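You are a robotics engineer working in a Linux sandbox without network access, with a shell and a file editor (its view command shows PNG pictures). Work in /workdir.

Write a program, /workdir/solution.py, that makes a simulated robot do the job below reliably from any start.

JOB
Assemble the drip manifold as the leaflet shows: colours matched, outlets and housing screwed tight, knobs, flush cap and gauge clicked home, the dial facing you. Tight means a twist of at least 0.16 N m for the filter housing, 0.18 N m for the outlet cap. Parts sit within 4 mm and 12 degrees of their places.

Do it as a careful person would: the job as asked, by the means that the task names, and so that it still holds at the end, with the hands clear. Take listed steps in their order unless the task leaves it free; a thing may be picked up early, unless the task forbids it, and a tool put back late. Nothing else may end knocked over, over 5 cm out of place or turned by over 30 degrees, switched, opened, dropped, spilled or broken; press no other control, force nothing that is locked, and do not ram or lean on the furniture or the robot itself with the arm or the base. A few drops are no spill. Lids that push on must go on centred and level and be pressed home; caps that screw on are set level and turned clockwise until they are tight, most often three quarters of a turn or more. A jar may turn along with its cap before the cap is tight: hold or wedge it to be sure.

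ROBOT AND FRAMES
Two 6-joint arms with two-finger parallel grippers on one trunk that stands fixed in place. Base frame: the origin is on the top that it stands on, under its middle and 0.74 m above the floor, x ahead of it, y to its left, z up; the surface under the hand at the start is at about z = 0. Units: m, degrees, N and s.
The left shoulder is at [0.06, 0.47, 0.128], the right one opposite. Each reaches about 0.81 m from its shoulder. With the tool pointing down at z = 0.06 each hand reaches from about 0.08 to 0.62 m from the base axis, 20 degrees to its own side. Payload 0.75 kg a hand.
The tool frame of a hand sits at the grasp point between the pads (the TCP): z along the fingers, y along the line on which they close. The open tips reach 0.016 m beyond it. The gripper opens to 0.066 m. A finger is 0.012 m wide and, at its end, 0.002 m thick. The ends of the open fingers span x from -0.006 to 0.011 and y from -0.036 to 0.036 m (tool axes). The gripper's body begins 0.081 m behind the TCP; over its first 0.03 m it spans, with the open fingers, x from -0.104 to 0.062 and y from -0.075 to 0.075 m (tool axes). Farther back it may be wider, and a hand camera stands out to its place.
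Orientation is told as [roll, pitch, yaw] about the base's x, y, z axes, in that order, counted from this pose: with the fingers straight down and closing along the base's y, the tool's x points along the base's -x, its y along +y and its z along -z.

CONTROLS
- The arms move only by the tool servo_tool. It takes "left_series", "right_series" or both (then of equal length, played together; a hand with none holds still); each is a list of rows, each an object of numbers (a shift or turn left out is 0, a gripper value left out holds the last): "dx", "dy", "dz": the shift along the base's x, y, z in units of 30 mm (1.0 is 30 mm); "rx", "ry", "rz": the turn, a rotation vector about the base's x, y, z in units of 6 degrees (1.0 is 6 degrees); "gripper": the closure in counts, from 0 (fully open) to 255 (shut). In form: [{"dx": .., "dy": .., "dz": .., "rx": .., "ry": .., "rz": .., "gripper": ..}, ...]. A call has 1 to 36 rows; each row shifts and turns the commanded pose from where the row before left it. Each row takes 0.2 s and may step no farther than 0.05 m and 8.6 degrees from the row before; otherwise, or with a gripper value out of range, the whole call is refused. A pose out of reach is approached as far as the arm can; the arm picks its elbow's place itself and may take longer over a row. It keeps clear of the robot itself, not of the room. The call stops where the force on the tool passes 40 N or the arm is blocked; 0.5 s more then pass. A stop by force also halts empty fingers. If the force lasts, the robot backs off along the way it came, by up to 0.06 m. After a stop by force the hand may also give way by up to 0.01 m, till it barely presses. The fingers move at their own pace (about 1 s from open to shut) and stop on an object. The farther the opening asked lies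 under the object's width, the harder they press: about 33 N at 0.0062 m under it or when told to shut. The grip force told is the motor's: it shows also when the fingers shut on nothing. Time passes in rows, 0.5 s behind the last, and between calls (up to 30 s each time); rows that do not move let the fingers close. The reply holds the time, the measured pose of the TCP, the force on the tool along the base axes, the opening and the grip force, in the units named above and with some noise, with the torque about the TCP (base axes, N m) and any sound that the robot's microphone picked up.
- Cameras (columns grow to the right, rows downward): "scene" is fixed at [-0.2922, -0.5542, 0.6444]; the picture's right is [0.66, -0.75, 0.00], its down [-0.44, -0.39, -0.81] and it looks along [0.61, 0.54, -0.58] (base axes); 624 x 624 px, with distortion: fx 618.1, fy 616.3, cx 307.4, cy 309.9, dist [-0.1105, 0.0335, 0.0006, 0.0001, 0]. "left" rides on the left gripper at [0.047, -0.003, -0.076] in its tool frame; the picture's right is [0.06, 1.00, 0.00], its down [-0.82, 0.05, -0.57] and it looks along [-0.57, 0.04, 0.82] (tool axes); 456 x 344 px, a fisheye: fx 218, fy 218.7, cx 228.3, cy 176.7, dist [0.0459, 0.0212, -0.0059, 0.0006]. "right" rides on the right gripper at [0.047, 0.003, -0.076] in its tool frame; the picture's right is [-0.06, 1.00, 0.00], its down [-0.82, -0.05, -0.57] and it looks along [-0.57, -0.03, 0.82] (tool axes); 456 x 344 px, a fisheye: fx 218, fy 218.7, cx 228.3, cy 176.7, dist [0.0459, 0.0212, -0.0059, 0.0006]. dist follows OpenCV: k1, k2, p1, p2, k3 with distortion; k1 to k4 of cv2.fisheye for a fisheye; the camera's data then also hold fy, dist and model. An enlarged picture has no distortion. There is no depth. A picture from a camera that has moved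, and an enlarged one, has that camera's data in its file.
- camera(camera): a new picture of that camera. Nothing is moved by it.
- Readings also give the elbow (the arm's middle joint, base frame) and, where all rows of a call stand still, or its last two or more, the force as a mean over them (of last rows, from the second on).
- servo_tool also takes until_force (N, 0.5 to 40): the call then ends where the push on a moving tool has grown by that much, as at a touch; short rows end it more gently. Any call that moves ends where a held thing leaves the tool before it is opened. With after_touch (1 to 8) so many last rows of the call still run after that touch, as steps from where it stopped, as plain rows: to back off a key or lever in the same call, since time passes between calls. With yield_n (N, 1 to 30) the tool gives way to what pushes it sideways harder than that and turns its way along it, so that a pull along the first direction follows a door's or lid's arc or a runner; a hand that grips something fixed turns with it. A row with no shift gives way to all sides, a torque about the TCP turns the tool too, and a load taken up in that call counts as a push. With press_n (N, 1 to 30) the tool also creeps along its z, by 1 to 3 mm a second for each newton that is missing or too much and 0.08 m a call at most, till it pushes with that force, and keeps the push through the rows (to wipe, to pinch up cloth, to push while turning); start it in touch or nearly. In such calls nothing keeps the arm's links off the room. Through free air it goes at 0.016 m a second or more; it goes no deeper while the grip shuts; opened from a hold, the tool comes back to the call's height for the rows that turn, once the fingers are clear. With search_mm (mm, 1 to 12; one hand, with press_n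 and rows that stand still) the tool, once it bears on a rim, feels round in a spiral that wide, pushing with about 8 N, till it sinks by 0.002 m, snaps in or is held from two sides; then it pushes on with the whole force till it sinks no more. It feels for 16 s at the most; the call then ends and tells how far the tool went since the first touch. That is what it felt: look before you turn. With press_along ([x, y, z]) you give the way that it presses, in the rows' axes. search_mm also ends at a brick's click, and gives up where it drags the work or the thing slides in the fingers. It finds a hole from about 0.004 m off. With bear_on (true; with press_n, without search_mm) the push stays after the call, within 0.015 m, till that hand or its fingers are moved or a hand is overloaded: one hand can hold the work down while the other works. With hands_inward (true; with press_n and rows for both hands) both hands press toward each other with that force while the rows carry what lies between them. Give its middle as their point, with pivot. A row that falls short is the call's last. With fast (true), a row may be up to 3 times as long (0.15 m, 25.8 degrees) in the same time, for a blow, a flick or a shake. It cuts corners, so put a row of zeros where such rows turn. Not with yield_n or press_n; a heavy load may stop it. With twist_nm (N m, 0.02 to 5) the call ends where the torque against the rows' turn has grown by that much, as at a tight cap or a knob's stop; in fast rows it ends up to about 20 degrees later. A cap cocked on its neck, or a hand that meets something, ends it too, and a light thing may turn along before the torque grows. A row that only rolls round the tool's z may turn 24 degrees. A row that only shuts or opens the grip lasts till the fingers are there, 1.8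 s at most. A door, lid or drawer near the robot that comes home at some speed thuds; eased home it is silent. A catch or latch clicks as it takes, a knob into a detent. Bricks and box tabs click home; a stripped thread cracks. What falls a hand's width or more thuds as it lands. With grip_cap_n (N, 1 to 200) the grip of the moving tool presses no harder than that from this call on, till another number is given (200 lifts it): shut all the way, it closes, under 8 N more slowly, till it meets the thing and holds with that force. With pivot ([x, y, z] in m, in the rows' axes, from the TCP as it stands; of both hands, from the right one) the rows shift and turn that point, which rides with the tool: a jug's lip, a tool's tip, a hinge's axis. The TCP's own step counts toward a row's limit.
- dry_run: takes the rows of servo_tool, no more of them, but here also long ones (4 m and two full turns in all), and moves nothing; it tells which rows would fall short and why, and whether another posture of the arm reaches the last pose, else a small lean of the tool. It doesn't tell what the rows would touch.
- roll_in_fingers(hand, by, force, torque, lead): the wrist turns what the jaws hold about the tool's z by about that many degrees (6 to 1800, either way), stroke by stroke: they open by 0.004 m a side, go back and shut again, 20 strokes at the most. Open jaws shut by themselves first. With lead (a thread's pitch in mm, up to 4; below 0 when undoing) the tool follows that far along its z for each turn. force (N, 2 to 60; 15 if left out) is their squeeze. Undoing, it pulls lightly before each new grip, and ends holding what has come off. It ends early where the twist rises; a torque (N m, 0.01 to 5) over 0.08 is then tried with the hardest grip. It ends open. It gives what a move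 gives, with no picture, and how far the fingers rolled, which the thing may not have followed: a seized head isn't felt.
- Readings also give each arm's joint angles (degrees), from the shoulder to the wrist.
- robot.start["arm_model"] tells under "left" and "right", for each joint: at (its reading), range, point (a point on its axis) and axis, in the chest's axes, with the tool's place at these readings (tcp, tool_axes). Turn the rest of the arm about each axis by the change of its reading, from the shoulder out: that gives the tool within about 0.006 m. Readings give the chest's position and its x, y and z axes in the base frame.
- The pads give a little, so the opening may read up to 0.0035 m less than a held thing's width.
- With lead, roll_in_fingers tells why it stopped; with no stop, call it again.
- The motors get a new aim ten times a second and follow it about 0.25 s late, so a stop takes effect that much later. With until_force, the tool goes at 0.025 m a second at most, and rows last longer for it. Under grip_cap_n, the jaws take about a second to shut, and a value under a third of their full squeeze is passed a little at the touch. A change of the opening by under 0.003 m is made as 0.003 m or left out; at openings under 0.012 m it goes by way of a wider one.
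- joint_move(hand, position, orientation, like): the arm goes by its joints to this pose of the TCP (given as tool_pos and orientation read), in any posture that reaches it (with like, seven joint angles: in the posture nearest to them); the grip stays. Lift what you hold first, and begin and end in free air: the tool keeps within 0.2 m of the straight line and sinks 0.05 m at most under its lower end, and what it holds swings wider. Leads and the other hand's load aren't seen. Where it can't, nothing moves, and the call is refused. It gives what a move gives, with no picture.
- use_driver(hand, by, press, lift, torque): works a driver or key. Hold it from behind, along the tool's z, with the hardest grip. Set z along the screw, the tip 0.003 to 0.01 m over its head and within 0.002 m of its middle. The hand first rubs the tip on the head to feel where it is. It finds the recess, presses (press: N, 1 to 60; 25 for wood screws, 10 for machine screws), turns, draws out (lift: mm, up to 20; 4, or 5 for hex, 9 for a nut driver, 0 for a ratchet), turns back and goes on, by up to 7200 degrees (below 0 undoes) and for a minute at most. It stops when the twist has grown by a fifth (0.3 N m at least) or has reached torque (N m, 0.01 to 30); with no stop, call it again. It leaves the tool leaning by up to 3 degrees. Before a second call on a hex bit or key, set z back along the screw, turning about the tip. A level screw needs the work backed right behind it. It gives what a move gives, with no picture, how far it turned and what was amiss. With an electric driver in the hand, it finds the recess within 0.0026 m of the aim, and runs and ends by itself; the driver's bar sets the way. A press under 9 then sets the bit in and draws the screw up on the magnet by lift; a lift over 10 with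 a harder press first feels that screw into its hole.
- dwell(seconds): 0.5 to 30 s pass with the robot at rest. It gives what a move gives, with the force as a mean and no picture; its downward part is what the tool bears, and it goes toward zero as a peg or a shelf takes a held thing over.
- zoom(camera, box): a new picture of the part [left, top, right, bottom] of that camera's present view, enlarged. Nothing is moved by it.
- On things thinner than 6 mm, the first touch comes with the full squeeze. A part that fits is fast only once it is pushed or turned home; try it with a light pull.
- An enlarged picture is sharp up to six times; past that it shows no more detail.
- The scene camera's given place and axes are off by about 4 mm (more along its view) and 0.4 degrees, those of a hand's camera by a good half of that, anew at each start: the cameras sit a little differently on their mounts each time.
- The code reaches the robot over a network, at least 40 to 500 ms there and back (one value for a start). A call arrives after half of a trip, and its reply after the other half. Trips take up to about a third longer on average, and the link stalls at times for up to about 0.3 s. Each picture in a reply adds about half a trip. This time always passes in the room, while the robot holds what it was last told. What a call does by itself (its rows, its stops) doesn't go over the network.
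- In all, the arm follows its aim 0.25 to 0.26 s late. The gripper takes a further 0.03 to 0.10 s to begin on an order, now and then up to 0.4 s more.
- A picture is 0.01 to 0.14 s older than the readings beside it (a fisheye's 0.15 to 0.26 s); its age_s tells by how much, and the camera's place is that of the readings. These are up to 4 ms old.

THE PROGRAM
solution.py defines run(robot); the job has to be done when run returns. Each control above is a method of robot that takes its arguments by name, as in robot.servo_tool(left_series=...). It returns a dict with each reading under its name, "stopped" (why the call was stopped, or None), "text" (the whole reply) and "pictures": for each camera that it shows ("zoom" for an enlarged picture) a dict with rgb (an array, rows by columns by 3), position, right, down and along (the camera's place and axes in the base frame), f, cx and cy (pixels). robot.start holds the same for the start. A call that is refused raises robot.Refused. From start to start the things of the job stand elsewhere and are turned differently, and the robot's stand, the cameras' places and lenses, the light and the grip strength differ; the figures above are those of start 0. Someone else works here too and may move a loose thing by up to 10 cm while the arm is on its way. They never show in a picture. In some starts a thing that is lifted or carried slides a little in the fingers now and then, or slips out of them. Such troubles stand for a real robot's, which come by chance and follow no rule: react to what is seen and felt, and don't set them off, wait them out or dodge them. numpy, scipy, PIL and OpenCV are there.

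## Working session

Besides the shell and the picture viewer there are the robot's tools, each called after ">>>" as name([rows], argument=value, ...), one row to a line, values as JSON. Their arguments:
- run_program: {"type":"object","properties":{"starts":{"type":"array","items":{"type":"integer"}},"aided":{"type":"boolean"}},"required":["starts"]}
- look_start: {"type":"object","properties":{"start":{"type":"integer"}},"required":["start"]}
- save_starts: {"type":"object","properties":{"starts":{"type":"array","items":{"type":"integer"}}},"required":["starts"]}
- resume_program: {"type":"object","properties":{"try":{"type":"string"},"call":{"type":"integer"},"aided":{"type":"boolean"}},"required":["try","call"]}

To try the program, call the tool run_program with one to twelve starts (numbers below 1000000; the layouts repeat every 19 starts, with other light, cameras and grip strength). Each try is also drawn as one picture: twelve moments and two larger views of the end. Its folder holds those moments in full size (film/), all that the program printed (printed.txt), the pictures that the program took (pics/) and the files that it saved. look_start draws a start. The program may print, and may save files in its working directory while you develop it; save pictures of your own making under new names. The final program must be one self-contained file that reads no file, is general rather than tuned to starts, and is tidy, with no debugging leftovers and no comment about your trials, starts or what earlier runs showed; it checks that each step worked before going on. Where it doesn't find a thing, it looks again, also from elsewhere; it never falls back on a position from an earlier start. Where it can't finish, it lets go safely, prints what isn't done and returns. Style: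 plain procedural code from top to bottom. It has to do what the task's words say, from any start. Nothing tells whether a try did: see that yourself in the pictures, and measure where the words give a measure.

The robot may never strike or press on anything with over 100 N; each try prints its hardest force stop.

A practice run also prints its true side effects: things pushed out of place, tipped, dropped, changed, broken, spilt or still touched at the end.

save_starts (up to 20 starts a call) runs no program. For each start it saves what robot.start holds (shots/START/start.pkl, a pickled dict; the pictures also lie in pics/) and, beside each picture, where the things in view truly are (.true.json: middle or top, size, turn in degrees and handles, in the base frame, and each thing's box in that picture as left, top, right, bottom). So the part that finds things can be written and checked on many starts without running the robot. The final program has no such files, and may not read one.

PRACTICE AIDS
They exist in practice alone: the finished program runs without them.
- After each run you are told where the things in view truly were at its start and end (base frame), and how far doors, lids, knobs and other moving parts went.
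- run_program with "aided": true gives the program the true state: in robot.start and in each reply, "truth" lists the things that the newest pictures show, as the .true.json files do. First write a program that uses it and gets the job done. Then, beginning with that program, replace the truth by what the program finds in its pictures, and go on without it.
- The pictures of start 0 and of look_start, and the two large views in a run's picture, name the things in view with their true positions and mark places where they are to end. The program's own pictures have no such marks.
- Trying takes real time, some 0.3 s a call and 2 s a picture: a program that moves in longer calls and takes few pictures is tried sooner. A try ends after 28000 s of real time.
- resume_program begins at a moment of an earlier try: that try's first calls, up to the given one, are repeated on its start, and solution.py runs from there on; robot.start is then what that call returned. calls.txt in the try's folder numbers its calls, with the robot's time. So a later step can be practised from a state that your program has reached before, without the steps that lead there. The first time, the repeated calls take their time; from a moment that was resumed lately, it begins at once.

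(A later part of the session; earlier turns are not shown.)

```bash
cd /workdir; cat src/s4_arm.py src/s5_sight.py
```

```text
# ---------------------------------------------------------------- the arms

GIVE = np.array([0.45, 0.455, 0.4, 1.3, 0.8, 2.5]) * DEG         # how far each joint trails its command, per N m
PLAY = GIVE * [[-0.25, -2.5, -1.7, -0.11, -0.33, -0.04], [0.3, 1.7, 1.4, 0.11, 0.35, 0.04]]      # by friction alone
LOWEST = np.array([-170, -80, 20, -150, 18, -168]) * DEG         # joint angles as joints_for counts them
HIGHEST = np.array([170, 76, 160, 150, 118, 168]) * DEG
STILL = [{}]


def tool_reading(reply, hand):
    pose = shifted(*reply[hand + '_tool_pos'])
    pose[:3, :3] = Rotation.from_euler('xyz', reply[hand + '_orientation'], degrees=True).as_matrix() * (-1, 1, -1)
    return pose


def camera_reading(pic):
    pose = shifted(*pic['position'])
    pose[:3, :3] = Rotation.from_matrix(np.array([pic['right'], pic['down'], pic['along']]).T).as_matrix()
    return pose


def new_arm(start, hand):
    model, lens = start['arm_model'][hand], dict(start['pictures'][hand])
    shoulder, elbow, wrist = (np.array(model['point'][joint]) for joint in (1, 3, 5))
    lens['size'] = lens.pop('rgb').shape[1::-1]
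    return Record(
        hand=hand, side=np.sign(shoulder[1]), shoulder=shoulder + start['chest position'], lens=lens,
        lengths=(norm(elbow - shoulder), norm(wrist - elbow), norm(model['tcp'] - wrist)),
        mount=inv(tool_reading(start, hand)) @ camera_reading(lens), errors=3 + 21 * HANDS.index(hand),
        held=None, grasp=np.eye(4), width=0.055, gain=np.ones(3), failed=[])


def pose_for(arm, joints):
    upper, fore, hand = arm.lengths
    elbow = shifted(*arm.shoulder) @ turned(z=joints[0]) @ turned(y=joints[1]) @ shifted(z=upper)
    wrist = elbow @ turned(y=joints[2]) @ shifted(z=fore)
    return wrist @ turned(z=joints[3]) @ turned(y=joints[4]) @ turned(z=joints[5]) @ shifted(z=hand)


def joints_for(arm, pose):
    """Waist, shoulder, elbow, forearm roll, wrist pitch and wrist roll. Out of reach, the elbow is straight."""
    upper, fore, hand = arm.lengths
    wrist = pose[:3, 3] - hand * pose[:3, 2] - arm.shoulder
    elbow = np.arccos(np.clip((wrist @ wrist - upper ** 2 - fore ** 2) / (2 * upper * fore), -1, 1))
    shoulder = np.arctan2(norm(wrist[:2]), wrist[2]) - np.arctan2(fore * np.sin(elbow), upper + fore * np.cos(elbow))
    rest = (inv(turned(z=heading(wrist)) @ turned(y=shoulder + elbow)) @ pose)[:3, :3]
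    return np.array([heading(wrist), shoulder, elbow, heading(rest[:, 2]), np.arccos(np.clip(rest[2, 2], -1, 1)),
                     np.arctan2(rest[2, 1], -rest[2, 0])])


def leeway(arm, pose):
    """How far the joints are from their limits. Below zero, the pose is out of reach."""
    joints = joints_for(arm, pose)
    return min((joints - LOWEST).min(), (HIGHEST - joints).min())


# The readings are off. A Kalman filter holds the manifold's x, y and yaw and, for each arm, the offsets of its joints
# (6), of its base (3), of its camera (6) and a rest that changes as the arm moves (6).
ARM_DOUBT = np.r_[np.array([1, 0.6, 0.8, 2.5, 2, 3]) * DEG, 0.7 * MM, 0.7 * MM, 3 * MM,
                  np.full(3, 2.2 * MM), np.full(3, 0.25 * DEG), np.full(3, 0.6 * MM), np.full(3, 0.15 * DEG)]


def true_tool(arm, reading, errors):
    own = errors[arm.errors:]
    return shifted(*own[6:9]) @ pose_for(arm, joints_for(arm, reading) + own[:6]) @ from_twist(own[15:21])


def true_mount(arm, errors):
    return arm.mount @ from_twist(errors[arm.errors + 9:arm.errors + 15])


def true_board(errors):
    return shifted(*errors[:2]) @ turned(z=errors[2])


def tool_pose(job, arm):
    return true_tool(arm, tool_reading(job.reply, arm.hand), job.errors)


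def reading_for(job, arm, pose):
    own = job.errors[arm.errors:]
    return pose_for(arm, joints_for(arm, shifted(*-own[6:9]) @ pose @ inv(from_twist(own[15:21]))) - own[:6])


def note_reply(job, reply):
    """Keeps the newest readings. The passing part of an arm's error fades with the way that it has gone."""
    for arm in job.arms:
        way = difference(tool_reading(reply, arm.hand), tool_reading(job.reply, arm.hand))
        fade = np.ones(len(job.errors))
        passing = slice(arm.errors + 15, arm.errors + 21)
        fade[passing] = np.exp(-norm(way[:3]) / 0.15 - norm(way[3:]) / 1.0)
        job.errors *= fade
        job.doubt *= np.outer(fade, fade)
        job.doubt[passing, passing] += np.diag((1 - fade[passing] ** 2) * ARM_DOUBT[15:] ** 2)
    job.reply = reply


def row_of(step):
    return dict(zip(('dx', 'dy', 'dz', 'rx', 'ry', 'rz'), map(float, np.r_[step[:3] / 0.03, step[3:] / (6 * DEG)])))


def against_sag(arm, joints):
    """The pose to command so that the arm's own weight leaves the joints at these angles."""
    outward = pose_for(arm, joints)[:2, 2] @ (np.cos(joints[0]), np.sin(joints[0]))
    elbow = 0.47 * np.sin(joints[1] + joints[2]) + 0.3 * outward
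    return pose_for(arm, joints - np.array([0, 0.84 * np.sin(joints[1]) + elbow, elbow, 0, 0, 0]) * DEG)


def rows_through(arm, commands, stride=0.045, turn=8.4):
    """Rows that lead the joints' commands from the first set of angles through the others."""
    rows, poses = [], [against_sag(arm, command) for command in commands]
    for here, there in zip(poses, poses[1:]):
        step = difference(there, here)
        count = int(np.ceil(max(norm(step[:3]) / stride, norm(step[3:]) / (turn * DEG), 1e-6)))
        rows += [row_of(step / count)] * count
    return rows


def fell_short(job):
    return 'out of reach' in job.reply['text']


def servo(job, arm, rows, **options):
    """Plays rows, unless the arm is stopped or falls short. Returns why it was stopped, if it was."""
    for first in range(0, len(rows), 36):
        try:
            note_reply(job, job.robot.servo_tool(**{arm.hand + '_series': rows[first:first + 36]}, **options))
        except job.robot.Refused as refusal:
            raise Trouble('a move was refused: %s' % refusal)
        job.heard += job.reply.get('heard', '')
        if job.reply['stopped'] or job.reply.get('heard') or fell_short(job):  #D
            DEV.log('   reply:', job.reply['stopped'], '| heard', job.reply.get('heard'), [v for k, v in job.reply.items() if 'out of reach' in k])  #D
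        if arm.held and 'left the tool' in (job.reply['stopped'] or ''):
            raise Trouble('the %s left the fingers' % arm.held.kind)
        if job.reply['stopped'] or fell_short(job):
            break
    return job.reply['stopped']


def joints_at(job, arm, pose):
    return joints_for(arm, reading_for(job, arm, pose))


def joint_state(job, arm):
    """The joints' angles and, reckoned from the motors' torque, how far their commands lead them."""
    joints = joints_for(arm, tool_reading(job.reply, arm.hand))
    wrists = [pose_for(arm, joints + step) @ shifted(z=-arm.lengths[2]) for step in np.eye(7, 6, -1) * 1e-6]
    slopes = np.array([difference(wrist, wrists[0]) for wrist in wrists[1:]]) / 1e-6
    force = job.reply.get(arm.hand + '_mean force', job.reply[arm.hand + '_ft_force'])
    lead = -GIVE * (slopes @ np.r_[force, job.reply[arm.hand + '_wrist_torque']])
    return joints, 0.4 * lead + 0.6 * np.clip(lead, *PLAY)


def commands_for(job, arm, path):
    """The present command, and those that take the joints along a path in spite of their friction."""
    here, lead = joint_state(job, arm)
    commands = [here + lead]
    for there in path:
        here, lead = there, np.clip(lead + 6 * (there - here), *PLAY)
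        commands.append(there + lead)
    return commands


def follow(job, arm, poses, stride=0.045, **options):
    commands = commands_for(job, arm, [joints_at(job, arm, pose) for pose in poses])
    return servo(job, arm, rows_through(arm, commands, stride) + STILL, **options)


def relax(job, arm):
    """Takes the command back to where the arm is, so that it presses no more."""
    joints, lead = joint_state(job, arm)
    servo(job, arm, rows_through(arm, [joints + lead, joints]))

# ---------------------------------------------------------------- looking

# A finger as the hulls of its blade and its knuckle: z, half its width, and its inner and outer face (mm).
FINGER = [[(17, 6.8, -0.7, 3.5), (-40, 19.5, 1, 24), (-62, 19.5, 3, 24)],
          [(-34, 15, 4, 33), (-40, 21, 4, 35), (-52, 22, 4, 35), (-90, 16, 4, 38)]]


def finger_hulls(opening):
    return [np.array([(x * width, side * (opening / 2 / MM + face), z) for z, width, *faces in hull
                      for face in faces for x in (-1, 1)]) * MM for hull in FINGER for side in (-1, 1)]


def place_picture(job, arm, pic):
    """Gives a picture its camera's best known pose and marks what the fingers hide."""
    mount = true_mount(arm, job.errors)
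    pic['tool'] = true_tool(arm, pic['reading'], job.errors)
    pic['pose'] = pic['tool'] @ mount
    hidden = np.zeros(pic['rgb'].shape[:2], np.uint8)
    for hull in finger_hulls(pic['opening']):
        points = carry(inv(mount), np.vstack([(hull[:, None] * share + hull * (1 - share)).reshape(-1, 3)
                                              for share in (0.25, 0.5)]))
        corners = np.clip(project(pic, points[points[:, 2] > 0.004]), -3000, 3000).astype(np.int32)
        cv2.fillConvexPoly(hidden, cv2.convexHull(corners), 1)
    if pic.get('model') == 'fisheye':
        rows, columns = np.indices(hidden.shape)
        hidden[np.hypot(columns - pic['cx'], rows - pic['cy']) > 0.545 * hidden.shape[1]] = 1
    pic['hidden'] = cv2.dilate(hidden, np.ones((5, 5), np.uint8)) > 0


def take_picture(job, arm, middle=None, radius=None):
    """The hand camera's whole view, or an enlarged part that holds a ball."""
    if middle is None:
        pic = dict(job.robot.camera(camera=arm.hand)['pictures'][arm.hand])
    else:
        seen = carry(inv(tool_pose(job, arm) @ true_mount(arm, job.errors)), middle)
        half = np.clip(arm.lens['f'] * np.arctan(radius / norm(seen)), 38, 170)
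        centre = np.clip(project(arm.lens, seen), half, np.array(arm.lens['size']) - half)
        pic = dict(job.robot.zoom(camera=arm.hand, box=np.r_[centre - half, centre + half].tolist())['pictures']['zoom'])
        pic.update(cx=pic['cx'] - 0.5, cy=pic['cy'] - 0.5)
    pic.update(reading=camera_reading(pic) @ inv(arm.mount), opening=job.reply[arm.hand + '_opening'], soft={})
    place_picture(job, arm, pic)
    return pic


def whole_shape(job, thing):
    """A thing's solids, with those of whatever sits in it."""
    return thing.shape + [solid for part in job.things if part.base is thing for solid in placed(part.shape, part.pose)]


def backdrop_for(job, but):
    """The solids of everything known, except one thing and whatever sits in it."""
    others = [thing for thing in job.things + [job.board] if but not in (thing, thing.base)]
    return GROUND + [solid for thing in others for solid in placed(thing.shape, pose_of(job, thing))]


def pose_of(job, thing):
    """Things that are held, or that sit in something, ride with what carries them."""
    if thing is job.board:
        return true_board(job.errors)
    if thing.arm:
        return tool_pose(job, thing.arm) @ thing.pose
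    return pose_of(job, thing.base) @ thing.pose if thing.base else thing.pose


def sight_board(job, arm, pic, least=22):
    """Corrects the filter by the manifold's edges in a picture. Tells whether enough of them were found."""
    def seen(errors):
        return inv(true_tool(arm, pic['reading'], errors) @ true_mount(arm, errors)) @ true_board(errors)

    back = inv(seen(job.errors))
    slopes = np.array([to_twist(back @ seen(job.errors + step)) for step in np.eye(len(job.errors)) * 1e-6]).T / 1e-6
    doubt = slopes @ job.doubt @ slopes.T
    fit = find_shape(pic, whole_shape(job, job.board), true_board(job.errors), backdrop_for(job, job.board), doubt)
    surprise = np.sqrt(fit.twist @ inv(doubt) @ fit.twist)
    DEV.log('board', arm.hand, 'match', fit.match, fit.count, 'surprise', surprise, 'move', (carry(fit.pose, fit.middle) - carry(true_board(job.errors), fit.middle)) / MM, fit.twist[3:] / DEG)  #D
    if fit.match < 0.43 or fit.count < least or surprise > min(fit.count / 5, 9):
        return False
    gain = job.doubt @ slopes.T @ inv(doubt)
    for _ in range(3):
        job.errors = job.errors + gain @ to_twist(inv(pic['pose'] @ seen(job.errors)) @ fit.pose)
    job.doubt = job.doubt - gain @ (doubt - fit.doubt) @ gain.T
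    passing = slice(arm.errors + 15, arm.errors + 21)
    job.doubt[passing, passing] += np.diag(ARM_DOUBT[15:] ** 2) / 10
    place_picture(job, arm, pic)
    return True


def allow_for_sliding(job, shift=0.0015, turn=0.25 * DEG):
    """The manifold is loose, so it may have moved a little whenever it was touched."""
    job.doubt[:3, :3] += np.diag([shift, shift, turn]) ** 2


def sight_board_again(job, arm, pic):
    """Finds the manifold in a whole picture, also if it has been pushed, unless the fingers hide nearly all of it."""
    DEV.case(job, arm, pic, 'board')  #D
    if len(visible_edges(pic, job.board.shape, true_board(job.errors), backdrop_for(job, job.board)).points) < 50:
        return
    for shift in (0, 0.008, 0.03):
        allow_for_sliding(job, shift, 3 * shift)
        if sight_board(job, arm, pic, 100 if shift else 22):
            DEV.show(pic, 'board')  #D
            return
    DEV.show(pic, 'board lost')  #D
    job.lost = True
    raise Trouble('the manifold is not where it was')
```

```bash
cd /workdir; cat src/s6_find.py src/s7_move.py
```

```text
# ---------------------------------------------------------------- finding things

PALETTE = dict(COLOURS, table=TABLE, board=BOARD, wood=WOOD, brass=BRASS, white=WHITE, clear=CLEAR)
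SORTS = list(PALETTE) + ['black', 'unseen']


def chroma(colours):
    logs = np.log(np.asarray(colours, np.float32) + 8)
    return logs[..., ::2] - logs[..., 1:2]


def sorts_of(colours):
    """The number, in SORTS, of each colour."""
    sorts = ((chroma(colours)[..., None, :] - chroma(list(PALETTE.values()))) ** 2).sum(-1).argmin(-1)
    return np.where(np.max(colours, -1) < 58, SORTS.index('black'), sorts)


def over_table(points):
    return (abs(points[..., 1]) < 0.56) & (points[..., 0] > -0.08) & (points[..., 0] < 0.68)


def sort_pixels(arm, pic):
    """Sorts a picture's pixels by colour. The table's colour makes up for the light and the camera's cast."""
    if 'sorts' not in pic:
        pixels = np.argwhere(~pic['hidden'][::6, ::6])[:, ::-1] * 6
        colours = softened(pic)[pixels[:, 1], pixels[:, 0]][over_table(at_height(pic, pixels, 0))]
        tones = chroma(colours)
        greenish = (norm(tones - chroma(TABLE / arm.gain), axis=1) < 0.15) & (colours[:, 1] > 60)
        if greenish.sum() > 200:
            arm.gain = TABLE / np.median(colours[greenish], axis=0)
        pic['sorts'] = np.where(pic['hidden'], SORTS.index('unseen'), sorts_of(softened(pic) * arm.gain))
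    return pic['sorts']


def vivid(arm, pic):
    """For each of the four colours, the pixels of its hue, even where white print thins it."""
    sort_pixels(arm, pic)
    tones, hues = chroma(softened(pic) * arm.gain), unit(chroma(list(COLOURS.values())))
    return (unit(tones) @ hues.T > 0.92) & ((norm(tones, axis=2) > 0.3) & ~pic['hidden'])[..., None]


AKIN = np.eye(len(SORTS))
for one, other in (('white', 'clear'), ('white', 'board'), ('brass', 'wood'), ('orange', 'wood'), ('blue', 'clear'),
                   ('green', 'black'), ('blue', 'black'), ('red', 'black'), ('clear', 'white'), ('wood', 'board'),
                   ('red', 'wood'), ('red', 'orange'), ('wood', 'orange'), ('wood', 'brass'), ('table', 'white')):
    AKIN[SORTS.index(one), SORTS.index(other)] = 0.6
CUBE = np.array([(x, y, z) for x in (-1, 1) for y in (-1, 1) for z in (-1, 1)])


def likeness(pic, shape, pose):
    """How well the sorted pixels agree with a shape at a pose, and how much of the shape is in view."""
    solids = placed(shape, inv(pic['pose']) @ pose)
    corners = np.vstack([carry(solid.frame, CUBE) for solid in solids])
    if corners[:, 2].min() < 0.01:
        return 0.0, 0.0
    corners = np.clip(project(pic, corners), -200, 650)
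    low, size = corners.min(0), np.ptp(corners, axis=0) + 1
    low, size = low - 0.12 * size.min(), size + 0.24 * size.min()
    pixels = low + size * np.indices((30, 30)).reshape(2, -1).T / 29
    seen = in_view(pic, pixels, 0)
    if seen.sum() < 50:
        return 0.0, 0.0
    which = cast(solids, rays(pic, pixels), np.zeros(3))[2]
    inside = which[seen] >= 0
    if inside.sum() < 10:
        return 0.0, 0.0
    u, v = np.minimum(pixels[seen].round().astype(int), np.array(pic['sorts'].shape[::-1]) - 1).T
    found, wanted = pic['sorts'][v, u], sorts_of([solid.colour for solid in shape])
    agreeing = AKIN[wanted[which[seen]], found][inside].sum()
    stray = (found[~inside, None] == wanted[wanted != SORTS.index('table')]).any(1).sum()
    return agreeing / (inside.sum() + stray), inside.sum() / (which >= 0).sum()


def resting(shape, pose):
    """The pose, raised or lowered until the shape just touches the table."""
    lows = [solid.frame[2, 3] - abs(solid.frame[2, 2]) - (norm if solid.round else np.sum)(abs(solid.frame[2, :2]))
            for solid in placed(shape, pose)]
    return shifted(z=-min(lows)) @ pose


# For each kind of thing: the colours that it is sought by, and the tilts in which it can rest, the usual one first.
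KINDS = {'knob': (['white'], (0, 90)), 'insert': (list(COLOURS), (0, 75, 180)), 'cap': (['black'], (0, 90)),
         'screen': (['white', 'clear'], (0, 90)), 'housing': (['clear', 'white'], (96, 0)),
         'flush cap': (['brass'], (0, 90)), 'gauge': (['brass', 'white'], (-90,)), 'marker': (list(COLOURS), (90,)),
         'stand': (['wood'], (0,)), 'rack': (['wood'], (0,))}
ROUND = ('knob', 'insert', 'cap', 'screen', 'housing', 'flush cap')


def new_thing(kind, colour, pose, base=None):
    """A thing's pose is told from the arm that holds it, else from the base that it sits in, else from the robot."""
    return Record(kind=kind, colour=colour, shape=part_shape(kind, colour), pose=pose, arm=None, base=base, trust=1.0,
                  moves=0, flipped=False)


def is_loose(thing):
    return not (thing.arm or thing.base)


def is_upright(pose):
    return pose[2, 2] > 0.9


def is_on_end(thing):
    return thing.kind in ROUND and abs(thing.pose[2, 2]) > 0.9


def middle_of(job, thing):
    points = shape_points(thing.shape)
    return carry(pose_of(job, thing), (points.min(0) + points.max(0)) / 2)


def guesses_for(pic, sort, pixel, area):
    """Things, in each way that they can rest, whose parts of that colour would show as this patch."""
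    for kind, (sought_by, tilts) in KINDS.items():
        if sort not in sought_by:
            continue
        colour = sort if sort in COLOURS else None
        shape = part_shape(kind, colour)
        own = [solid for solid in shape if AKIN[sorts_of(solid.colour), SORTS.index(sort)]]
        sizes = np.array([np.sort(norm(solid.frame[:3, :3], axis=0))[1:].prod() * 4 for solid in own])
        middle = np.average([solid.frame[:3, 3] for solid in own], axis=0, weights=sizes)
        for tilt in tilts:
            yaws = range(0, 180, 20) if sort == 'wood' else [0] if tilt in (0, 180) else range(0, 360, 30)
            poses = [resting(shape, turned(z=yaw * DEG) @ turned(y=tilt * DEG)) for yaw in yaws]
            spot = at_height(pic, pixel, carry(poses[0], middle)[2])
            if 0.12 < area * (norm(spot - pic['pose'][:3, 3]) / pic['f']) ** 2 / sizes.sum() < 2.6:
                poses = [shifted(*spot - carry(pose, middle)) @ pose for pose in poses]
                yield new_thing(kind, colour, max(poses, key=lambda pose: likeness(pic, shape, pose)[0]))


def climb(job, pics, thing, sizes=(1, 0.5, 0.25)):
    """Slides and turns a thing on the table, in ever smaller steps, while its likeness in some pictures grows."""
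    def score(pose):
        return sum(likeness(pic, thing.shape, pose)[0] for pic in pics)

    best, steps = score(thing.pose), np.vstack([np.eye(3), -np.eye(3)])
    for size in sizes:
        for x, y, yaw in (steps[steps[:, 2] == 0] if is_on_end(thing) else steps) * size * (4 * MM, 4 * MM, 10 * DEG):
            move = shifted(x, y) @ turned_about(shifted(*middle_of(job, thing)), yaw)
            for _ in range(4):
                value = score(move @ thing.pose)
                if value <= best:
                    break
                best, thing.pose = value, move @ thing.pose
    return best


def blot_out(pic, solids, margin):
    """Marks as unseen what some solids cover."""
    grid = np.indices(pic['sorts'].shape)[::-1, 1::3, 1::3]
    if 'rays' not in pic:
        pic['rays'] = rays(pic, grid.reshape(2, -1).T)
    covered = cast(placed(solids, inv(pic['pose'])), pic['rays'], np.zeros(3))[2] >= 0
    covered = cv2.resize(covered.reshape(grid.shape[1:]).astype(np.uint8), pic['sorts'].shape[::-1])
    pic['hidden'] = pic['hidden'] | (cv2.dilate(covered, np.ones((2 * margin + 1,) * 2, np.uint8)) > 0)


def bare_table(job, arm, pic):
    """A picture's sorted pixels, with everything marked as unseen that can't be a loose thing."""
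    pic = dict(pic, sorts=sort_pixels(arm, pic))
    pixels = np.moveaxis(np.indices(pic['sorts'].shape)[::-1], 0, -1)
    pic['hidden'] = cv2.dilate(pic['hidden'].astype(np.uint8), np.ones((13, 13), np.uint8)) > 0
    pic['hidden'] |= ~over_table(at_height(pic, pixels, 0.01))
    seated = [solid for thing in job.things if not is_loose(thing) for solid in placed(thing.shape, pose_of(job, thing))]
    blot_out(pic, placed(job.board.shape, true_board(job.errors)) + job.fixtures + seated, 4)
    return pic


def candidates_in(job, pic, sorts=('wood', 'brass', 'black', 'white', 'clear', *COLOURS)):
    """Things that the coloured patches of a picture may be."""
    found = []
    for sort in sorts:
        mask = ((pic['sorts'] == SORTS.index(sort)) & ~pic['hidden']).astype(np.uint8)
        _, _, stats, centres = cv2.connectedComponentsWithStats(cv2.morphologyEx(mask, cv2.MORPH_OPEN, np.ones((3, 3))))
        for area, centre in zip(stats[1:, cv2.CC_STAT_AREA], centres[1:]):
            guesses = [(likeness(pic, guess.shape, guess.pose)[0], guess) for guess in guesses_for(pic, sort, centre, area)]
            found += [guess for value, guess in sorted(guesses, key=lambda pair: -pair[0])[:4] if value > 0.25]
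    for guess in found:
        climb(job, [pic], guess)
    return found


def trust_in(job, pic, thing):
    """A thing's likeness, weighed by how closely and fully it is seen, by its size and by how usual its tilt is."""
    value, seen = likeness(pic, thing.shape, thing.pose)
    grain = norm(middle_of(job, thing) - pic['pose'][:3, 3]) / pic['f'] / MM
    usual = abs(thing.pose[2, 2] - np.cos(KINDS[thing.kind][1][0] * DEG)) < 0.3
    size = norm(np.ptp(shape_points(thing.shape), axis=0))
    if value < 0.45 or seen < 0.6:
        return 0.0
    return value + 0.12 * usual + 0.15 * np.log(size / 0.035) - 0.4 * (1 - seen) - 0.15 * max(grain - 0.5, 0)


def overlap(one, other):
    """Whether two loose things would have to be in the same space."""
    solids = placed(one.shape, one.pose), placed(other.shape, other.pose)
    cores = [np.vstack([carry(solid.frame, 0.4 * CUBE) for solid in own]) for own in solids]
    return clearance(cores[0], solids[1]) < 0 or clearance(cores[1], solids[0]) < 0


def scan(job, arm, pic):
    """Brings the list of loose things up to date with a picture."""
    pic = bare_table(job, arm, pic)
    doubted = []
    for thing in [thing for thing in job.things if is_loose(thing)]:
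        if likeness(pic, thing.shape, thing.pose)[1] > 0.6:
            again = new_thing(thing.kind, thing.colour, thing.pose)
            if climb(job, [pic], again) > 0.75 and thing.trust > max(0.7, trust_in(job, pic, again) - 0.1):
                blot_out(pic, placed(again.shape, again.pose), 2)
            else:
                doubted.append((thing, again))
    found, accepted = candidates_in(job, pic) + [again for _, again in doubted], []
    while found:
        for guess in found:
            guess.trust = trust_in(job, pic, guess)
        found = sorted([guess for guess in found if guess.trust > 0.4], key=lambda guess: guess.trust)
        if found:
            accepted.append(found.pop())
            blot_out(pic, placed(accepted[-1].shape, accepted[-1].pose), 2)
            found = [guess for guess in found if not overlap(guess, accepted[-1])]
    for thing, again in doubted:
        value, seen = likeness(pic, again.shape, again.pose)
        if value < 0.25 and seen > 0.6 and thing.kind not in ('stand', 'rack'):
            DEV.log('gone', thing.kind, thing.pose[:3, 3])  #D
            job.things.remove(thing)
    for guess in accepted:
        take_in(job, guess)


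def take_in(job, guess):
    """Adds a finding to the known things, unless a better one stands against it."""
    rivals = [thing for thing in job.things if is_loose(thing) and overlap(thing, guess)]
    if any(thing.trust > guess.trust for thing in rivals):
        return
    same = [thing for thing in rivals if (thing.kind, thing.colour) == (guess.kind, guess.colour)][:1]
    job.things = [thing for thing in job.things if thing not in rivals or thing in same]
    if same:
        unturned = is_on_end(guess) and guess.pose[:3, 2] @ same[0].pose[:3, 2] > 0.9
        same[0].pose = moved_to(same[0].pose, guess.pose[:3, 3]) if unturned else guess.pose
        same[0].trust = guess.trust
    else:
        job.things.append(guess)


def refine(job, pic, thing, shift=3.0):
    """Lays a resting thing's edges on the picture's. Tells how well they match."""
    pose = pose_of(job, thing)
    level = inv(pose) @ shifted(*middle_of(job, thing))
    doubt = spread((shift, shift, 1.5), (0.7, 0.7, 0.01 if is_on_end(thing) else 6), level)
    fit = find_shape(pic, whole_shape(job, thing), pose, backdrop_for(job, thing), doubt)
    DEV.keep(pic)  #D
    if fit.match > 0.3:
        thing.pose = thing.pose @ from_twist(fit.twist)
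    return fit.match
# ---------------------------------------------------------------- moving about

# The gripper's rail, its camera, the bracket opposite and the wrist, as boxes in the tool's frame (mm).
HAND_BOXES = [(-25, 25, -75, 75, -105, -81), (30, 62, -12, 12, -95, -68), (-104, -25, -22, 22, -150, -86),
              (-35, 35, -35, 35, -230, -105)]
HAND_BODY = np.array([(x, y, z) for x0, x1, y0, y1, z0, z1 in HAND_BOXES for x in np.linspace(x0, x1, 4)
                      for y in np.linspace(y0, y1, 2 + (y1 - y0) // 20) for z in np.linspace(z0, z1, 3)]) * MM
TIP = 0.016
OVERHEAD = 0.165
RUN_UP = np.array([0.5, 1.2, 1.0, 0.6, 0.8, 0.6]) * DEG
SHOULDER = np.eye(6)[1]


def hand_points(opening):
    """Points on the hand's surface, in the tool's frame."""
    points = [HAND_BODY]
    for hull in FINGER:
        levels = np.array(hull)[::-1]
        z = np.linspace(levels[0, 0], levels[-1, 0], 12)
        width, inner, outer = (np.interp(z, levels[:, 0], column) for column in levels.T[1:])
        points += [np.c_[x * width, side * (opening / 2 / MM + face), z] * MM
                   for x in (-1, 0, 1) for face in (inner, outer) for side in (-1, 1)]
    return np.vstack(points)


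def shape_points(shape):
    """Points on a shape's surface."""
    around = np.arange(8) * np.pi / 4
    ring = np.c_[np.cos(around), np.sin(around)]
    return np.vstack([carry(solid.frame, np.c_[ring if solid.round else ring.round(), np.full(8, z)])
                      for solid in shape for z in (-1, 0, 1)])


def clearance(points, solids, enough=0.012):
    """The least distance between points and solids, as far as it is under what is enough."""
    frames = np.array([solid.frame for solid in solids])
    extent = abs(frames[:, :3, :3]).sum(2) + enough
    near = ((frames[:, :3, 3] + extent > points.min(0)) & (frames[:, :3, 3] - extent < points.max(0))).all(1)
    for number in np.flatnonzero(near):
        halves = norm(frames[number, :3, :3], axis=0)
        local = abs((points - frames[number, :3, 3]) @ (frames[number, :3, :3] / halves))
        beyond = local - halves
        if solids[number].round:
            beyond[:, :2] = (norm(local[:, :2], axis=1) - halves[0])[:, None] * (1, 0) - (0, 1)
        enough = min(enough, (norm(np.maximum(beyond, 0), axis=1) + np.minimum(beyond.max(1), 0)).min())
    return enough


def obstacles(job, but=None):
    """Everything that stands on the table, except one thing."""
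    solids = placed(job.board.shape, true_board(job.errors)) + job.fixtures
    return solids + [solid for thing in job.things if thing is not but and not thing.arm
                     for solid in placed(thing.shape, pose_of(job, thing))]


def grip_row(opening):
    return {'gripper': float(np.clip((0.066 - opening) / 0.00026, 0, 255))}


def set_grip(job, arm, opening):
    servo(job, arm, [grip_row(opening)])
    return job.reply[arm.hand + '_opening']


def within_reach(arm, pose):
    """The pose, drawn in, pushed out or leaned outwards until the arm can take it."""
    outward = unit((pose[:3, 3] - arm.shoulder) * (1, 1, 0))
    for step, (shift, lean) in product(range(40), ((-0.005, 0), (0.005, 0), (0, DEG))):
        tried = moved_to(turned(*np.cross(outward, UP) * lean * step) @ pose, pose[:3, 3] + outward * shift * step)
        if leeway(arm, tried) >= 0:
            return tried
    return pose


def raised(arm, pose, height):
    return within_reach(arm, shifted(z=height) @ pose)


def overhead(arm, pose):
    """The pose, raised until hand and load pass over everything."""
    points = hand_points(0.066)
    if arm.held:
        points = np.vstack([points, carry(arm.held.pose, shape_points(arm.held.shape))])
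    return raised(arm, pose, max(0, OVERHEAD - carry(pose, points)[:, 2].min()))


def upward(arm, pose):
    """Poses on the way from a pose to the height for travelling."""
    top = overhead(arm, pose)
    return [raised(arm, pose, height) for height in np.arange(0.04, top[2, 3] - pose[2, 3] - 0.01, 0.04)] + [top]


def travel(job, arm, goal, opening=None):
    """Goes up, across and down to a pose. The fingers open or close on the way across."""
    job.aim = arm, goal
    for _ in range(3):
        rise, descent = upward(arm, tool_pose(job, arm)), upward(arm, goal)[::-1]
        first, last = joints_for(arm, rise[-1]), joints_for(arm, descent[0])
        shares = np.linspace(0, 1, 2 + int(abs(last - first).max() / (15 * DEG)))[1:-1]
        across = [overhead(arm, pose_for(arm, first + share * (last - first))) for share in shares]
        commands = commands_for(job, arm, [joints_at(job, arm, pose) for pose in rise + across + descent + [goal]])
        rows = rows_through(arm, commands, 0.049) + STILL
        if opening is not None:
            rows[len(rise)] = dict(rows[len(rise)], **grip_row(opening))
        if servo(job, arm, rows):
            raise Trouble('the %s arm was stopped on its way: %s' % (arm.hand, job.reply['stopped']))
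        if not fell_short(job) or is_near(tool_pose(job, arm), goal, 0.025, 10 * DEG):
            return
    raise Trouble('the %s arm cannot get there' % arm.hand)


def approach(job, arm, goal, back=0.02, again=False, stride=0.005):
    """Friction swallows small moves and fast ones scatter. So this one takes a run-up from above and arrives slowly."""
    there = joints_at(job, arm, goal)
    run_up = there - joints_at(job, arm, raised(arm, goal, back))
    run_up = np.where(run_up < -0.3 * RUN_UP, -1, 1) * np.maximum(abs(run_up), RUN_UP)
    lead = joint_state(job, arm)[1] if again else np.where(run_up > 0, PLAY[1], PLAY[0])
    rows = rows_through(arm, commands_for(job, arm, [there - run_up]) + [there - run_up + lead])
    rows.insert(-1, {})
    if servo(job, arm, rows + rows_through(arm, [there - run_up + lead, there + lead], stride) + STILL):
        raise Trouble('the %s hand met something: %s' % (arm.hand, job.reply['stopped']))
    if fell_short(job) and not is_near(tool_pose(job, arm), goal, 0.008, 5 * DEG):
        raise Trouble('the %s hand cannot get there' % arm.hand)


def dip(job, arm, depth):
    """Lowers the tool a little by the shoulder alone, which keeps it best on its line."""
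    joints, lead = joint_state(job, arm)
    angle = depth / norm((tool_pose(job, arm)[:3, 3] - arm.shoulder)[:2]) + max(0, PLAY[1, 1] - lead[1])
    servo(job, arm, rows_through(arm, [joints + lead, joints + lead + SHOULDER * angle], 0.005) + STILL)


def make_way(job, arm):
    """Takes the other arm to its own side."""
    other = job.arms[arm is job.arms[0]]
    if norm(tool_pose(job, other)[:3, 3] - rest_pose(other)[:3, 3]) > 0.05:
        travel(job, other, rest_pose(other))


def rest_pose(arm):
    return pointing((0.31, 0.5 * arm.side, 0.24), 0)
```

```bash
cd /workdir; cat src/s8_plan.py src/sb_run.py
```

```text
# ---------------------------------------------------------------- planning a move

# How a kind of thing is gripped, standing and otherwise: its width there and the fingertips' height on it (mm).
# A second way is a makeshift for a tight spot.
GRIPS = {'knob': ([(25.8, 3.5)], [(25.8, 8)]), 'insert': ([(25, 18)], [(25, 20.5)]), 'cap': ([(36, 7)], [(36, 12)]),
         'screen': ([(26, 33)], [(26, 33)]), 'housing': ([(46.2, 33)], [(46.2, 35)]),
         'flush cap': ([(22, 3.5)], [(22, 8)]), 'gauge': ([(20.4, 38)], [(44, 45), (20, 12.5)]),
         'marker': ([(4, 79)], [(44, 85)])}
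SPINS = [turned(z=spin * DEG) for spin in range(0, 360, 15)]
THIN = 0.005
BENT = 37 * DEG       # with a straighter elbow, the joints' friction alone comes near the force that stops the arm
FOLDED = 130 * DEG    # with an elbow bent further, the arm is stiff against the table and unsteady when it leans


def grasps_of(thing):
    """Widths, tool poses in the thing's frame, and costs. Flat things are taken by their faces where they stand."""
    upright = is_upright(thing.pose)
    yaws = (0,) if thing.kind in ROUND else (90, -90) if upright else (0, 180)
    for rank, (width, tips) in enumerate(np.array(GRIPS[thing.kind][not upright]) * MM):
        hand = hand_points(width + 0.004)
        leans = np.arange(15, 68, 7.5) if width < THIN else np.arange(-150, 151, 7.5)      # a thin tip stays in view
        ways = list(product(yaws, leans, [0]))
        if thing.kind == 'gauge' and width > 0.04:      # its round case can also be taken askew
            ways += product(yaws, (-90, 90), (-45, -30, -15, 15, 30, 45))
        for yaw, lean, skew in np.array(ways) * DEG:
            height, depth = (tips + 0.006 * abs(np.sin(lean)), 0) if upright else (tips, 0.003)
            grasp = shifted(z=height) @ turned(x=skew) @ pointing((0, 0, 0), yaw, lean) @ shifted(z=depth - TIP)
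            if clearance(carry(grasp, hand), thing.shape) > 0:
                low_camera = thing.kind in ROUND and not upright and lean < 0
                yield width, grasp, 8 * rank + 4 * abs(skew) + 6 * low_camera


def alike(thing, pose):
    """The poses in which a thing looks the same and can be gripped with the fingers level, or nearly so."""
    if thing.kind not in ROUND:
        return [pose]
    frames = [pose @ spin for spin in SPINS]
    return frames if abs(pose[2, 2]) > 0.9 else [frame for frame in frames if abs(frame[2, 1]) < 0.55]


def above_table(tool):
    """The pose, raised if need be so that the fingertips stay off the table."""
    lowest = carry(tool, [(-0.006, 0, TIP), (0.006, 0, TIP)])[:, 2].min()
    return shifted(z=max(0, 0.001 - lowest)) @ tool


def in_range(arm, tool, entry, bent=0.0):
    """Whether the arm reaches a pose, and the same so much higher, with a little to spare."""
    spare = unit((tool[:3, 3] - arm.shoulder) * (1, 1, 0)) * 0.005 + (0, 0, entry)
    return min(leeway(arm, tool), leeway(arm, shifted(*spare) @ tool)) > 0 and joints_for(arm, tool)[2] > bent


def room_for(arm, solids, tool, hand):
    """The least room that the hand has on its way down to a pose."""
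    if carry(tool, hand)[:, 2].min() < -0.002:
        return 0.0
    points = np.vstack([carry(raised(arm, tool, height), hand) for height in (0, 0.03, 0.07, 0.12)])
    return min(clearance(points, solids), carry(tool, HAND_BODY)[:, 2].min() - 0.006)


def room_in_turning(arm, solids, start, end, grasp, hand):
    """The least room that the hand has while it turns a thing on the spot."""
    tools = [turned_about(start, angle) @ start @ grasp for angle in np.linspace(0, difference(start, end)[5], 8)]
    if min(leeway(arm, tool) for tool in tools) < 0 or np.ptp([joints_for(arm, tool)[5] for tool in tools]) > np.pi:
        return 0.0
    return min(clearance(carry(tool, hand), solids) for tool in tools)


def cost_of_room(room):
    return ((0.012 - room) / 0.003) ** 2 if room > 0.0015 else np.inf


def free_turn(arm, solids, seat, grasp, hand):
    """How far the hand can go round a seat's axis from a grasp: back (below zero) and clockwise."""
    limits = []
    for sense in (-1, 1):
        for angle in np.arange(10, 310, 10) * sense * DEG:
            tool = turned_about(seat, angle) @ seat @ grasp
            if (not in_range(arm, tool, 0.01, BENT) or sense * joints_for(arm, tool)[5] > 152 * DEG
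                    or clearance(carry(tool, hand), solids) < 0.003):
                break
        limits.append(angle - sense * 10 * DEG)
    return limits


def best_frame(arm, solids, frames, grasp, hand, place=None):
    """The cost of the best of several poses for a thing in this grasp, and that pose."""
    entry, bent = (place.entry + 0.008, BENT) if place else (0.02, 0)
    options, best = [], (np.inf, None)
    for frame in frames:
        tool = above_table(frame @ grasp)
        if tilt_of(tool) < 67 * DEG and in_range(arm, tool, entry, bent):
            joints = joints_for(arm, tool)
            facing = place.view * angle_between(tool[:3, 0] * (1, 1, 0), place.camera) if place else 0.6 * joints[5]
            failures = sum(is_near(moved_to(failed, failed[:3, 3] * (1, 1, 0) + tool[:3, 3] * UP), tool, 0.03, 25 * DEG)
                           for failed in arm.failed)
            leaning = (tilt_of(tool) / (15 * DEG)) ** 2 * (1 + max(joints[2] - FOLDED, 0) / (10 * DEG))
            cost = leaning + 20 * abs(tool[2, 1]) + abs(facing) + 0.5 * abs(joints[3]) + 2 * failures ** 2
            options.append((cost, frame, tool))
    for cost, frame, tool in sorted(options, key=lambda option: option[0]):
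        if cost >= best[0]:
            break
        cost += cost_of_room(room_for(arm, solids, tool, hand))
        if cost < best[0]:
            best = cost, frame
    if place and place.twist and best[0] < np.inf:
        back, forth = free_turn(arm, solids, best[1], grasp, hand)
        return best[0] + (200 * DEG / (forth - back + DEG)) ** 2, best[1]
    return best


def plan_move(job, arms, thing, frames, place=None):
    """The best arm and grasp for taking a thing to one of these poses, if there is any."""
    def least_cost(grip):
        tilts = min(tilt_of(start @ grip[1]) for start in starts), tilt_of(frames[0] @ grip[1])
        return grip[2] + (norm(tilts) / (15 * DEG)) ** 2

    solids, starts, best = obstacles(job, thing), alike(thing, pose_of(job, thing)), None
    for width, grasp, awkward in sorted(grasps_of(thing), key=least_cost):
        if least_cost((width, grasp, awkward)) > (best.cost if best else 42):
            break
        for arm, gap in product(arms, (0.02, 0.012)):
            opening = min(width + gap, 0.066)
            leaving = hand_points(min(width + 0.011, 0.066))
            cost, start = best_frame(arm, solids, starts, grasp, hand_points(opening),
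                                     place if thing.base is job.board else None)
            more, end = best_frame(arm, solids, frames, grasp, leaving, place) if cost < np.inf else (np.inf, None)
            cost += more + awkward + 2 * (gap < 0.02)
            if cost < np.inf and thing.base is job.board:
                cost += cost_of_room(room_in_turning(arm, solids, start, end, grasp, leaving))
            if cost < (best.cost if best else np.inf):
                best = Record(cost=cost, arm=arm, thing=thing, grasp=grasp, start=start, end=end, width=width,
                              opening=opening, room=room_for(arm, solids, end @ grasp, leaving),
                              tilt=tilt_of(end @ grasp))
    return best


def free_spots(job, thing, arm):
    """Spots on the table with room round them and within an arm's easy reach, the best first."""
    solids, spots = obstacles(job, thing), []
    here = pose_of(job, thing)[:3, 3]
    near = here if norm((here - arm.shoulder)[:2]) < 0.5 else (0.22, 0)
    for x in np.arange(0.1, 0.5, 0.02):
        for y in np.arange(-0.4, 0.41, 0.02):
            if 0.24 < np.hypot(x - arm.shoulder[0], y - arm.shoulder[1]) < 0.55:
                room = clearance(np.array([(x, y, 0.01), (x, y, 0.06)]), solids, 0.07)
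                if room > 0.035:
                    spots.append((np.hypot(x - near[0], y - near[1]) - 3 * room, x, y))
    return [shifted(x, y) for _, x, y in sorted(spots)]


def mounting_grasps(thing, tilt):
    """The grasps for mounting a thing that rests at this tilt: from above, or, if it lies, aslant by its upper end."""
    grasps = grasps_of(new_thing(thing.kind, thing.colour, turned(y=tilt * DEG)))
    return [(width, grasp) for width, grasp, awkward in grasps
            if abs(tilt_of(grasp) - 45 * DEG * bool(tilt)) < DEG and not awkward]


def plan_setting_down(job, thing, arm, tilt):
    """A move to a spot from which this arm can take the thing on."""
    def handy(frame):
        return any(best_frame(arm, solids, alike(thing, frame), grasp, hand_points(min(width + 0.02, 0.066)))[0]
                   < (20 if tilt else 3) for width, grasp in onward)

    rest, solids, plans = resting(thing.shape, turned(y=tilt * DEG)), obstacles(job, thing), []
    onward, turn = mounting_grasps(thing, tilt), abs(np.arccos(pose_of(job, thing)[2, 2]) - abs(tilt) * DEG)
    for rank, spot in enumerate(free_spots(job, thing, arm)[5 * max(thing.moves - 1, 0)::4][:12]):
        frames = [spot @ spin @ rest for spin in SPINS]
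        frames = list(filter(handy, frames)) if tilt else frames * handy(frames[0])
        plan = plan_move(job, job.arms, thing, frames) if frames else None
        if plan:
            plans.append((plan.cost + rank / 2, rank, plan))
            if plan.room > 0.008 and plan.tilt < 10 * DEG + turn / 2:
                break
    return min(plans)[2] if plans else None


# ---------------------------------------------------------------- the job

# Heights (mm) of each part's lower end: at home, surely inside, at the rim, and clear of everything.
HEIGHTS = {'knob': (47, 52, 56, 56), 'insert': (62.5, 68, 78, 78), 'cap': (68, 76, 86.7, 86.7),
           'screen': (58, 65, 74.2, 74.2), 'housing': (62.4, 71.5, 74.2, 116), 'flush cap': (121.5, 126, 131.4, 131.4),
           'gauge': (58.5, 65, 72.2, 72.2), 'marker': (17.5, 28, 42.3, 42.3)}


def new_place(kind, colour, x, y):
    """A place, with the side on which the hand's camera sees most of the manifold and how much that counts."""
    seat, inside, mouth, entry = np.array(HEIGHTS[kind]) * MM
    frame = shifted(x * MM, y * MM, seat)
    frames, camera, view = ([frame @ spin for spin in SPINS], (-1, 0, 0), 0.6) if kind in ROUND else ([frame], (0, -1, 0), 2)
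    return Record(kind=kind, colour=colour, frame=frame, frames=frames, camera=camera, view=view,
                  inside=inside - seat, mouth=mouth - seat, entry=entry - seat, turned=0.0,
                  click=kind in ('knob', 'flush cap', 'gauge'), twist=kind in ('cap', 'housing'), thing=None, done=False)


def leaflet_steps(job):
    """The places on the manifold, in the leaflet's order."""
    lines = list(zip(job.labels, LINES))
    return ([new_place('knob', None, VALVE_X, y) for _, y in lines]
            + [new_place('insert', colour, 0, y) for colour, y in lines]
            + [new_place('cap', None, 0, y) for _, y in lines]
            + [new_place(kind, None, 0, FILTER_Y) for kind in ('screen', 'housing', 'flush cap')]
            + [new_place('gauge', None, 0, PORT_Y)]
            + [new_place('marker', colour, RAIL_X, y) for colour, y in lines])


def serving_arms(job, place):
    """The arms that reach a place well, the nearer one first."""
    def distance(arm):
        return norm((seat_of(job, place)[:3, 3] - arm.shoulder)[:2])

    near, far = sorted(job.arms, key=distance)
    limit = 0.56 if place.twist else 0.61 if place.kind in ROUND else 0.8
    return [near, far] if distance(far) < limit else [near]


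def bringing_arms(job, place):
    """The gauge lies on its dial, so it goes in sideways, with its back to the arm. It must then be free to turn."""
    def able(arm):
        gauge = new_thing('gauge', None, place.frames[0] @ turned(z=arm.side * 90 * DEG), job.board)
        frames = [pose_of(job, gauge) @ turned(z=-arm.side * less * DEG) for less in (0, 10)]
        if any(best_frame(arm, obstacles(job), frames, grasp, hand_points(width + 0.011), place)[0] < 25
               for width, grasp in mounting_grasps(gauge, -90)):
            plan = plan_move(job, arms, gauge, [true_board(job.errors) @ place.frames[0]], place)
            return plan and plan.cost < 28
        return False

    arms = serving_arms(job, place)
    return place.kind == 'gauge' and list(filter(able, arms)) or arms


def plan_mounting(job, thing, place):
    """A move to the place. A gauge that stands in it sideways may have to be turned in steps."""
    frames = [true_board(job.errors) @ frame for frame in place.frames]
    if thing.kind == 'gauge' and not is_upright(thing.pose):
        frames = [frames[0] @ turned(z=yaw * DEG) for yaw in (90, 80, -90, -80)]
        return plan_move(job, bringing_arms(job, place), thing, frames, place)
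    for rest in (0, 0.3, 0.6) if thing.kind == 'gauge' else (0,):
        ends = [frame @ turned(z=rest * heading(thing.pose[:, 0])) for frame in frames]
        plan = plan_move(job, serving_arms(job, place), thing, ends, place)
        if plan:
            return plan
    return None


def mount(job, plan, place):
    """Takes a part to its place, or takes hold of it there, and makes it fast unless it has yet to be turned."""
    arm, thing, seated = plan.arm, plan.thing, plan.thing.base is job.board
    grip(job, plan)
    place.frame, place.thing = inv(true_board(job.errors)) @ plan.end, thing
    if not seated:
        lift(job, arm)
        put_in(job, arm, place)
    elif thing.kind not in ROUND:
        turn_in_place(job, arm, place)
        sink(job, arm, place)
    if thing.kind in ROUND or abs(heading(place.frame[:, 0])) < 4 * DEG:
        return finish(job, arm, place)
    rest = shifted(z=offset_from(job, place)[2]) @ turned(z=np.pi * thing.flipped)
    loosen(job, arm, job.board, place.frame @ rest)
    thing.flipped = False
    height_seen(job, arm, place)  #D
    withdraw(job, arm)


def prepare(job, thing, place):
    """Sets a thing down anew: upright if it can be, and where the arm that mounts it can take it."""
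    pose, arms, plan = pose_of(job, thing), bringing_arms(job, place), None
    arm = arms[thing.moves // 2 % len(arms)]
    if thing.kind not in ROUND and not thing.moves:
        arm = min(arms, key=lambda arm: norm(arm.shoulder - pose[:3, 3]))
    if thing.kind in ROUND and pose[2, 2] > -0.7:
        plan = plan_setting_down(job, thing, arm, 0)
    if not plan and not is_upright(pose):
        plan = plan_setting_down(job, thing, arm, 90 if is_on_end(thing) else max(KINDS[thing.kind][1][:2], key=abs))
    if not plan:
        thing.trust -= 0.3
        raise Trouble('there is no way to take the %s' % thing.kind)
    grip(job, plan)
    lift(job, plan.arm)
    set_down(job, plan.arm, plan.end)
    thing.moves += 1


def suitable(job, place):
    return [thing for thing in job.things if (thing.kind, thing.colour) == (place.kind, place.colour)
            and thing.base is not job.board and thing.trust > 0.45]


def views_near(job, spot):
    """All viewpoints, a little aside after each failure, in the order of how well they show a spot."""
    def distance(option):
        arm, view = option
        return norm(spot - at_height(dict(arm.lens, pose=view_pose(arm, *view) @ arm.mount), (arm.lens['cx'], 90), 0))

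    aside = np.r_[np.sin(2.4 * job.failures), np.cos(2.4 * job.failures), 0, 0, 0] * 0.025
    return sorted(product(job.arms, np.add(TABLE_VIEWS + BOARD_VIEWS + SPARE_VIEWS, aside)), key=distance)


def look_for(job, place):
    """Looks the table over, first near where the last thing went missing, till a part for the place turns up."""
    if place.kind == 'marker':
        find_markers(job, [(arm, view_from(job, arm, *view)) for arm, view in views_near(job, job.rack_spot)[:6]])
    for arm, view in views_near(job, job.last_seen):
        if any(thing.trust > 0.7 for thing in suitable(job, place)):
            return
        pic = view_from(job, arm, *view)
        sight_board(job, arm, pic)
        scan(job, arm, pic)
        DEV.things(job)  #D
    for thing in job.things:      # it may have been mistaken for another thing, so the next look judges all anew
        if is_loose(thing) and thing.kind != 'rack':
            thing.trust = min(thing.trust, 0.69)


def advance(job, place):
    """Makes the next move towards having the right part home in a place."""
    thing, arm = place.thing, serving_arms(job, place)[0]
    if thing in job.things and thing.base is job.board and thing.trust < 0.45:
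        job.things.remove(thing)
    if thing not in job.things or thing.base is not job.board:
        if not any(thing.trust > 0.65 for thing in suitable(job, place)):
            look_for(job, place)
        if not suitable(job, place):
            raise Trouble('no %s is to be seen' % place.kind)
        thing = min(suitable(job, place),
                    key=lambda thing: norm(middle_of(job, thing) - arm.shoulder) + 3 * max(0.8 - thing.trust, 0))
    job.last_seen = middle_of(job, thing)
    plan = plan_mounting(job, thing, place) if is_upright(thing.pose) or thing.kind not in ROUND else None
    if plan and (thing.base or thing.moves > 1 or (plan.tilt < 32 * DEG if thing.kind in ROUND else plan.cost < 30)):
        mount(job, plan, place)
    else:
        prepare(job, thing, place)


def put_aside(job, arm):
    """Sets the held thing down on a free spot, in the first way of resting that its grasp allows."""
    thing, hand = arm.held, hand_points(min(arm.width + 0.011, 0.066))
    tilts = sorted(KINDS[thing.kind][1], key=lambda tilt: abs(np.cos(tilt * DEG) - pose_of(job, thing)[2, 2]))
    for tilt, spot in product(tilts + [0], free_spots(job, thing, arm)[:60:5]):
        rest = resting(thing.shape, turned(y=tilt * DEG))
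        frame = best_frame(arm, obstacles(job), [spot @ spin @ rest for spin in SPINS], arm.grasp, hand)[1]
        if frame is not None:
            return set_down(job, arm, frame)
    raise Trouble('there is no room for the %s' % thing.kind)


def recover(job):
    """Empties the hands and takes them up. What has left the fingers away from its place is forgotten."""
    for arm in job.arms:
        thing = arm.held
        place = next((place for place in job.places if place.thing is thing and not place.done), None)
        if thing and place and norm(offset_from(job, place)) < (place.inside if holds(job, arm) else 0.02):
            loosen(job, arm, job.board, place.frame @ shifted(z=np.clip(offset_from(job, place)[2], 0, place.inside)))
        elif thing and not holds(job, arm):
            job.things.remove(thing)
            job.last_seen, thing.arm, arm.held = tool_pose(job, arm)[:3, 3], None, None
        elif thing:
            relax(job, arm)
            withdraw(job, arm)
            put_aside(job, arm)
        if tool_pose(job, arm)[2, 3] < OVERHEAD + 0.02:
            set_grip(job, arm, max(job.reply[arm.hand + '_opening'], arm.width + 0.011))
            withdraw(job, arm)
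    for view in BOARD_VIEWS + SPARE_VIEWS:
        if job.lost:
            pic = view_from(job, job.arms[0], *view)
            job.lost = not (sight_board(job, job.arms[0], pic, 45)
                            or find_labels(job, job.arms[0], pic) and sight_board(job, job.arms[0], pic, 45))


def fill(job, place):
    """Gets the right part home in a place. A pose at which a step has failed is avoided from then on."""
    troubled, job.failures = False, 0
    for _ in range(16):
        try:
            if troubled:
                recover(job)
            troubled, job.aim = False, None
            advance(job, place)
        except Trouble as trouble:
            print('%s; trying again' % trouble)
            troubled, job.failures = True, job.failures + 1
            if job.aim:
                job.aim[0].failed.append(job.aim[1])
            DEV.log('TROUBLE', trouble); DEV.checkpoint(job, 'trouble')  #D
        if place.done:
            return
    raise Trouble('the %s could not be fitted' % place.kind)


def stand_back(job):
    """Lets go of whatever is held and takes both hands clear."""
    for _ in range(3):
        try:
            recover(job)
            for arm in job.arms:
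                travel(job, arm, rest_pose(arm), 0.066)
            return
        except Trouble as trouble:
            print(trouble)


def run(robot):
    job = new_job(robot)
    try:
        get_to_know(job)
        job.places = leaflet_steps(job)
        for place in job.places:
            DEV.checkpoint(job, 'STEP %d %s' % ([other is place for other in job.places].index(True), place.kind))  #D
            fill(job, place)
    except Trouble as trouble:
        print('Giving up: %s.' % trouble)
    stand_back(job)
    undone = [' '.join(filter(None, (place.colour, place.kind))) for place in job.places if not place.done]
    if undone or not job.places:
        print('Not done: %s.' % (', '.join(undone) or 'the whole assembly'))
    else:
        print('The manifold is assembled.')
```

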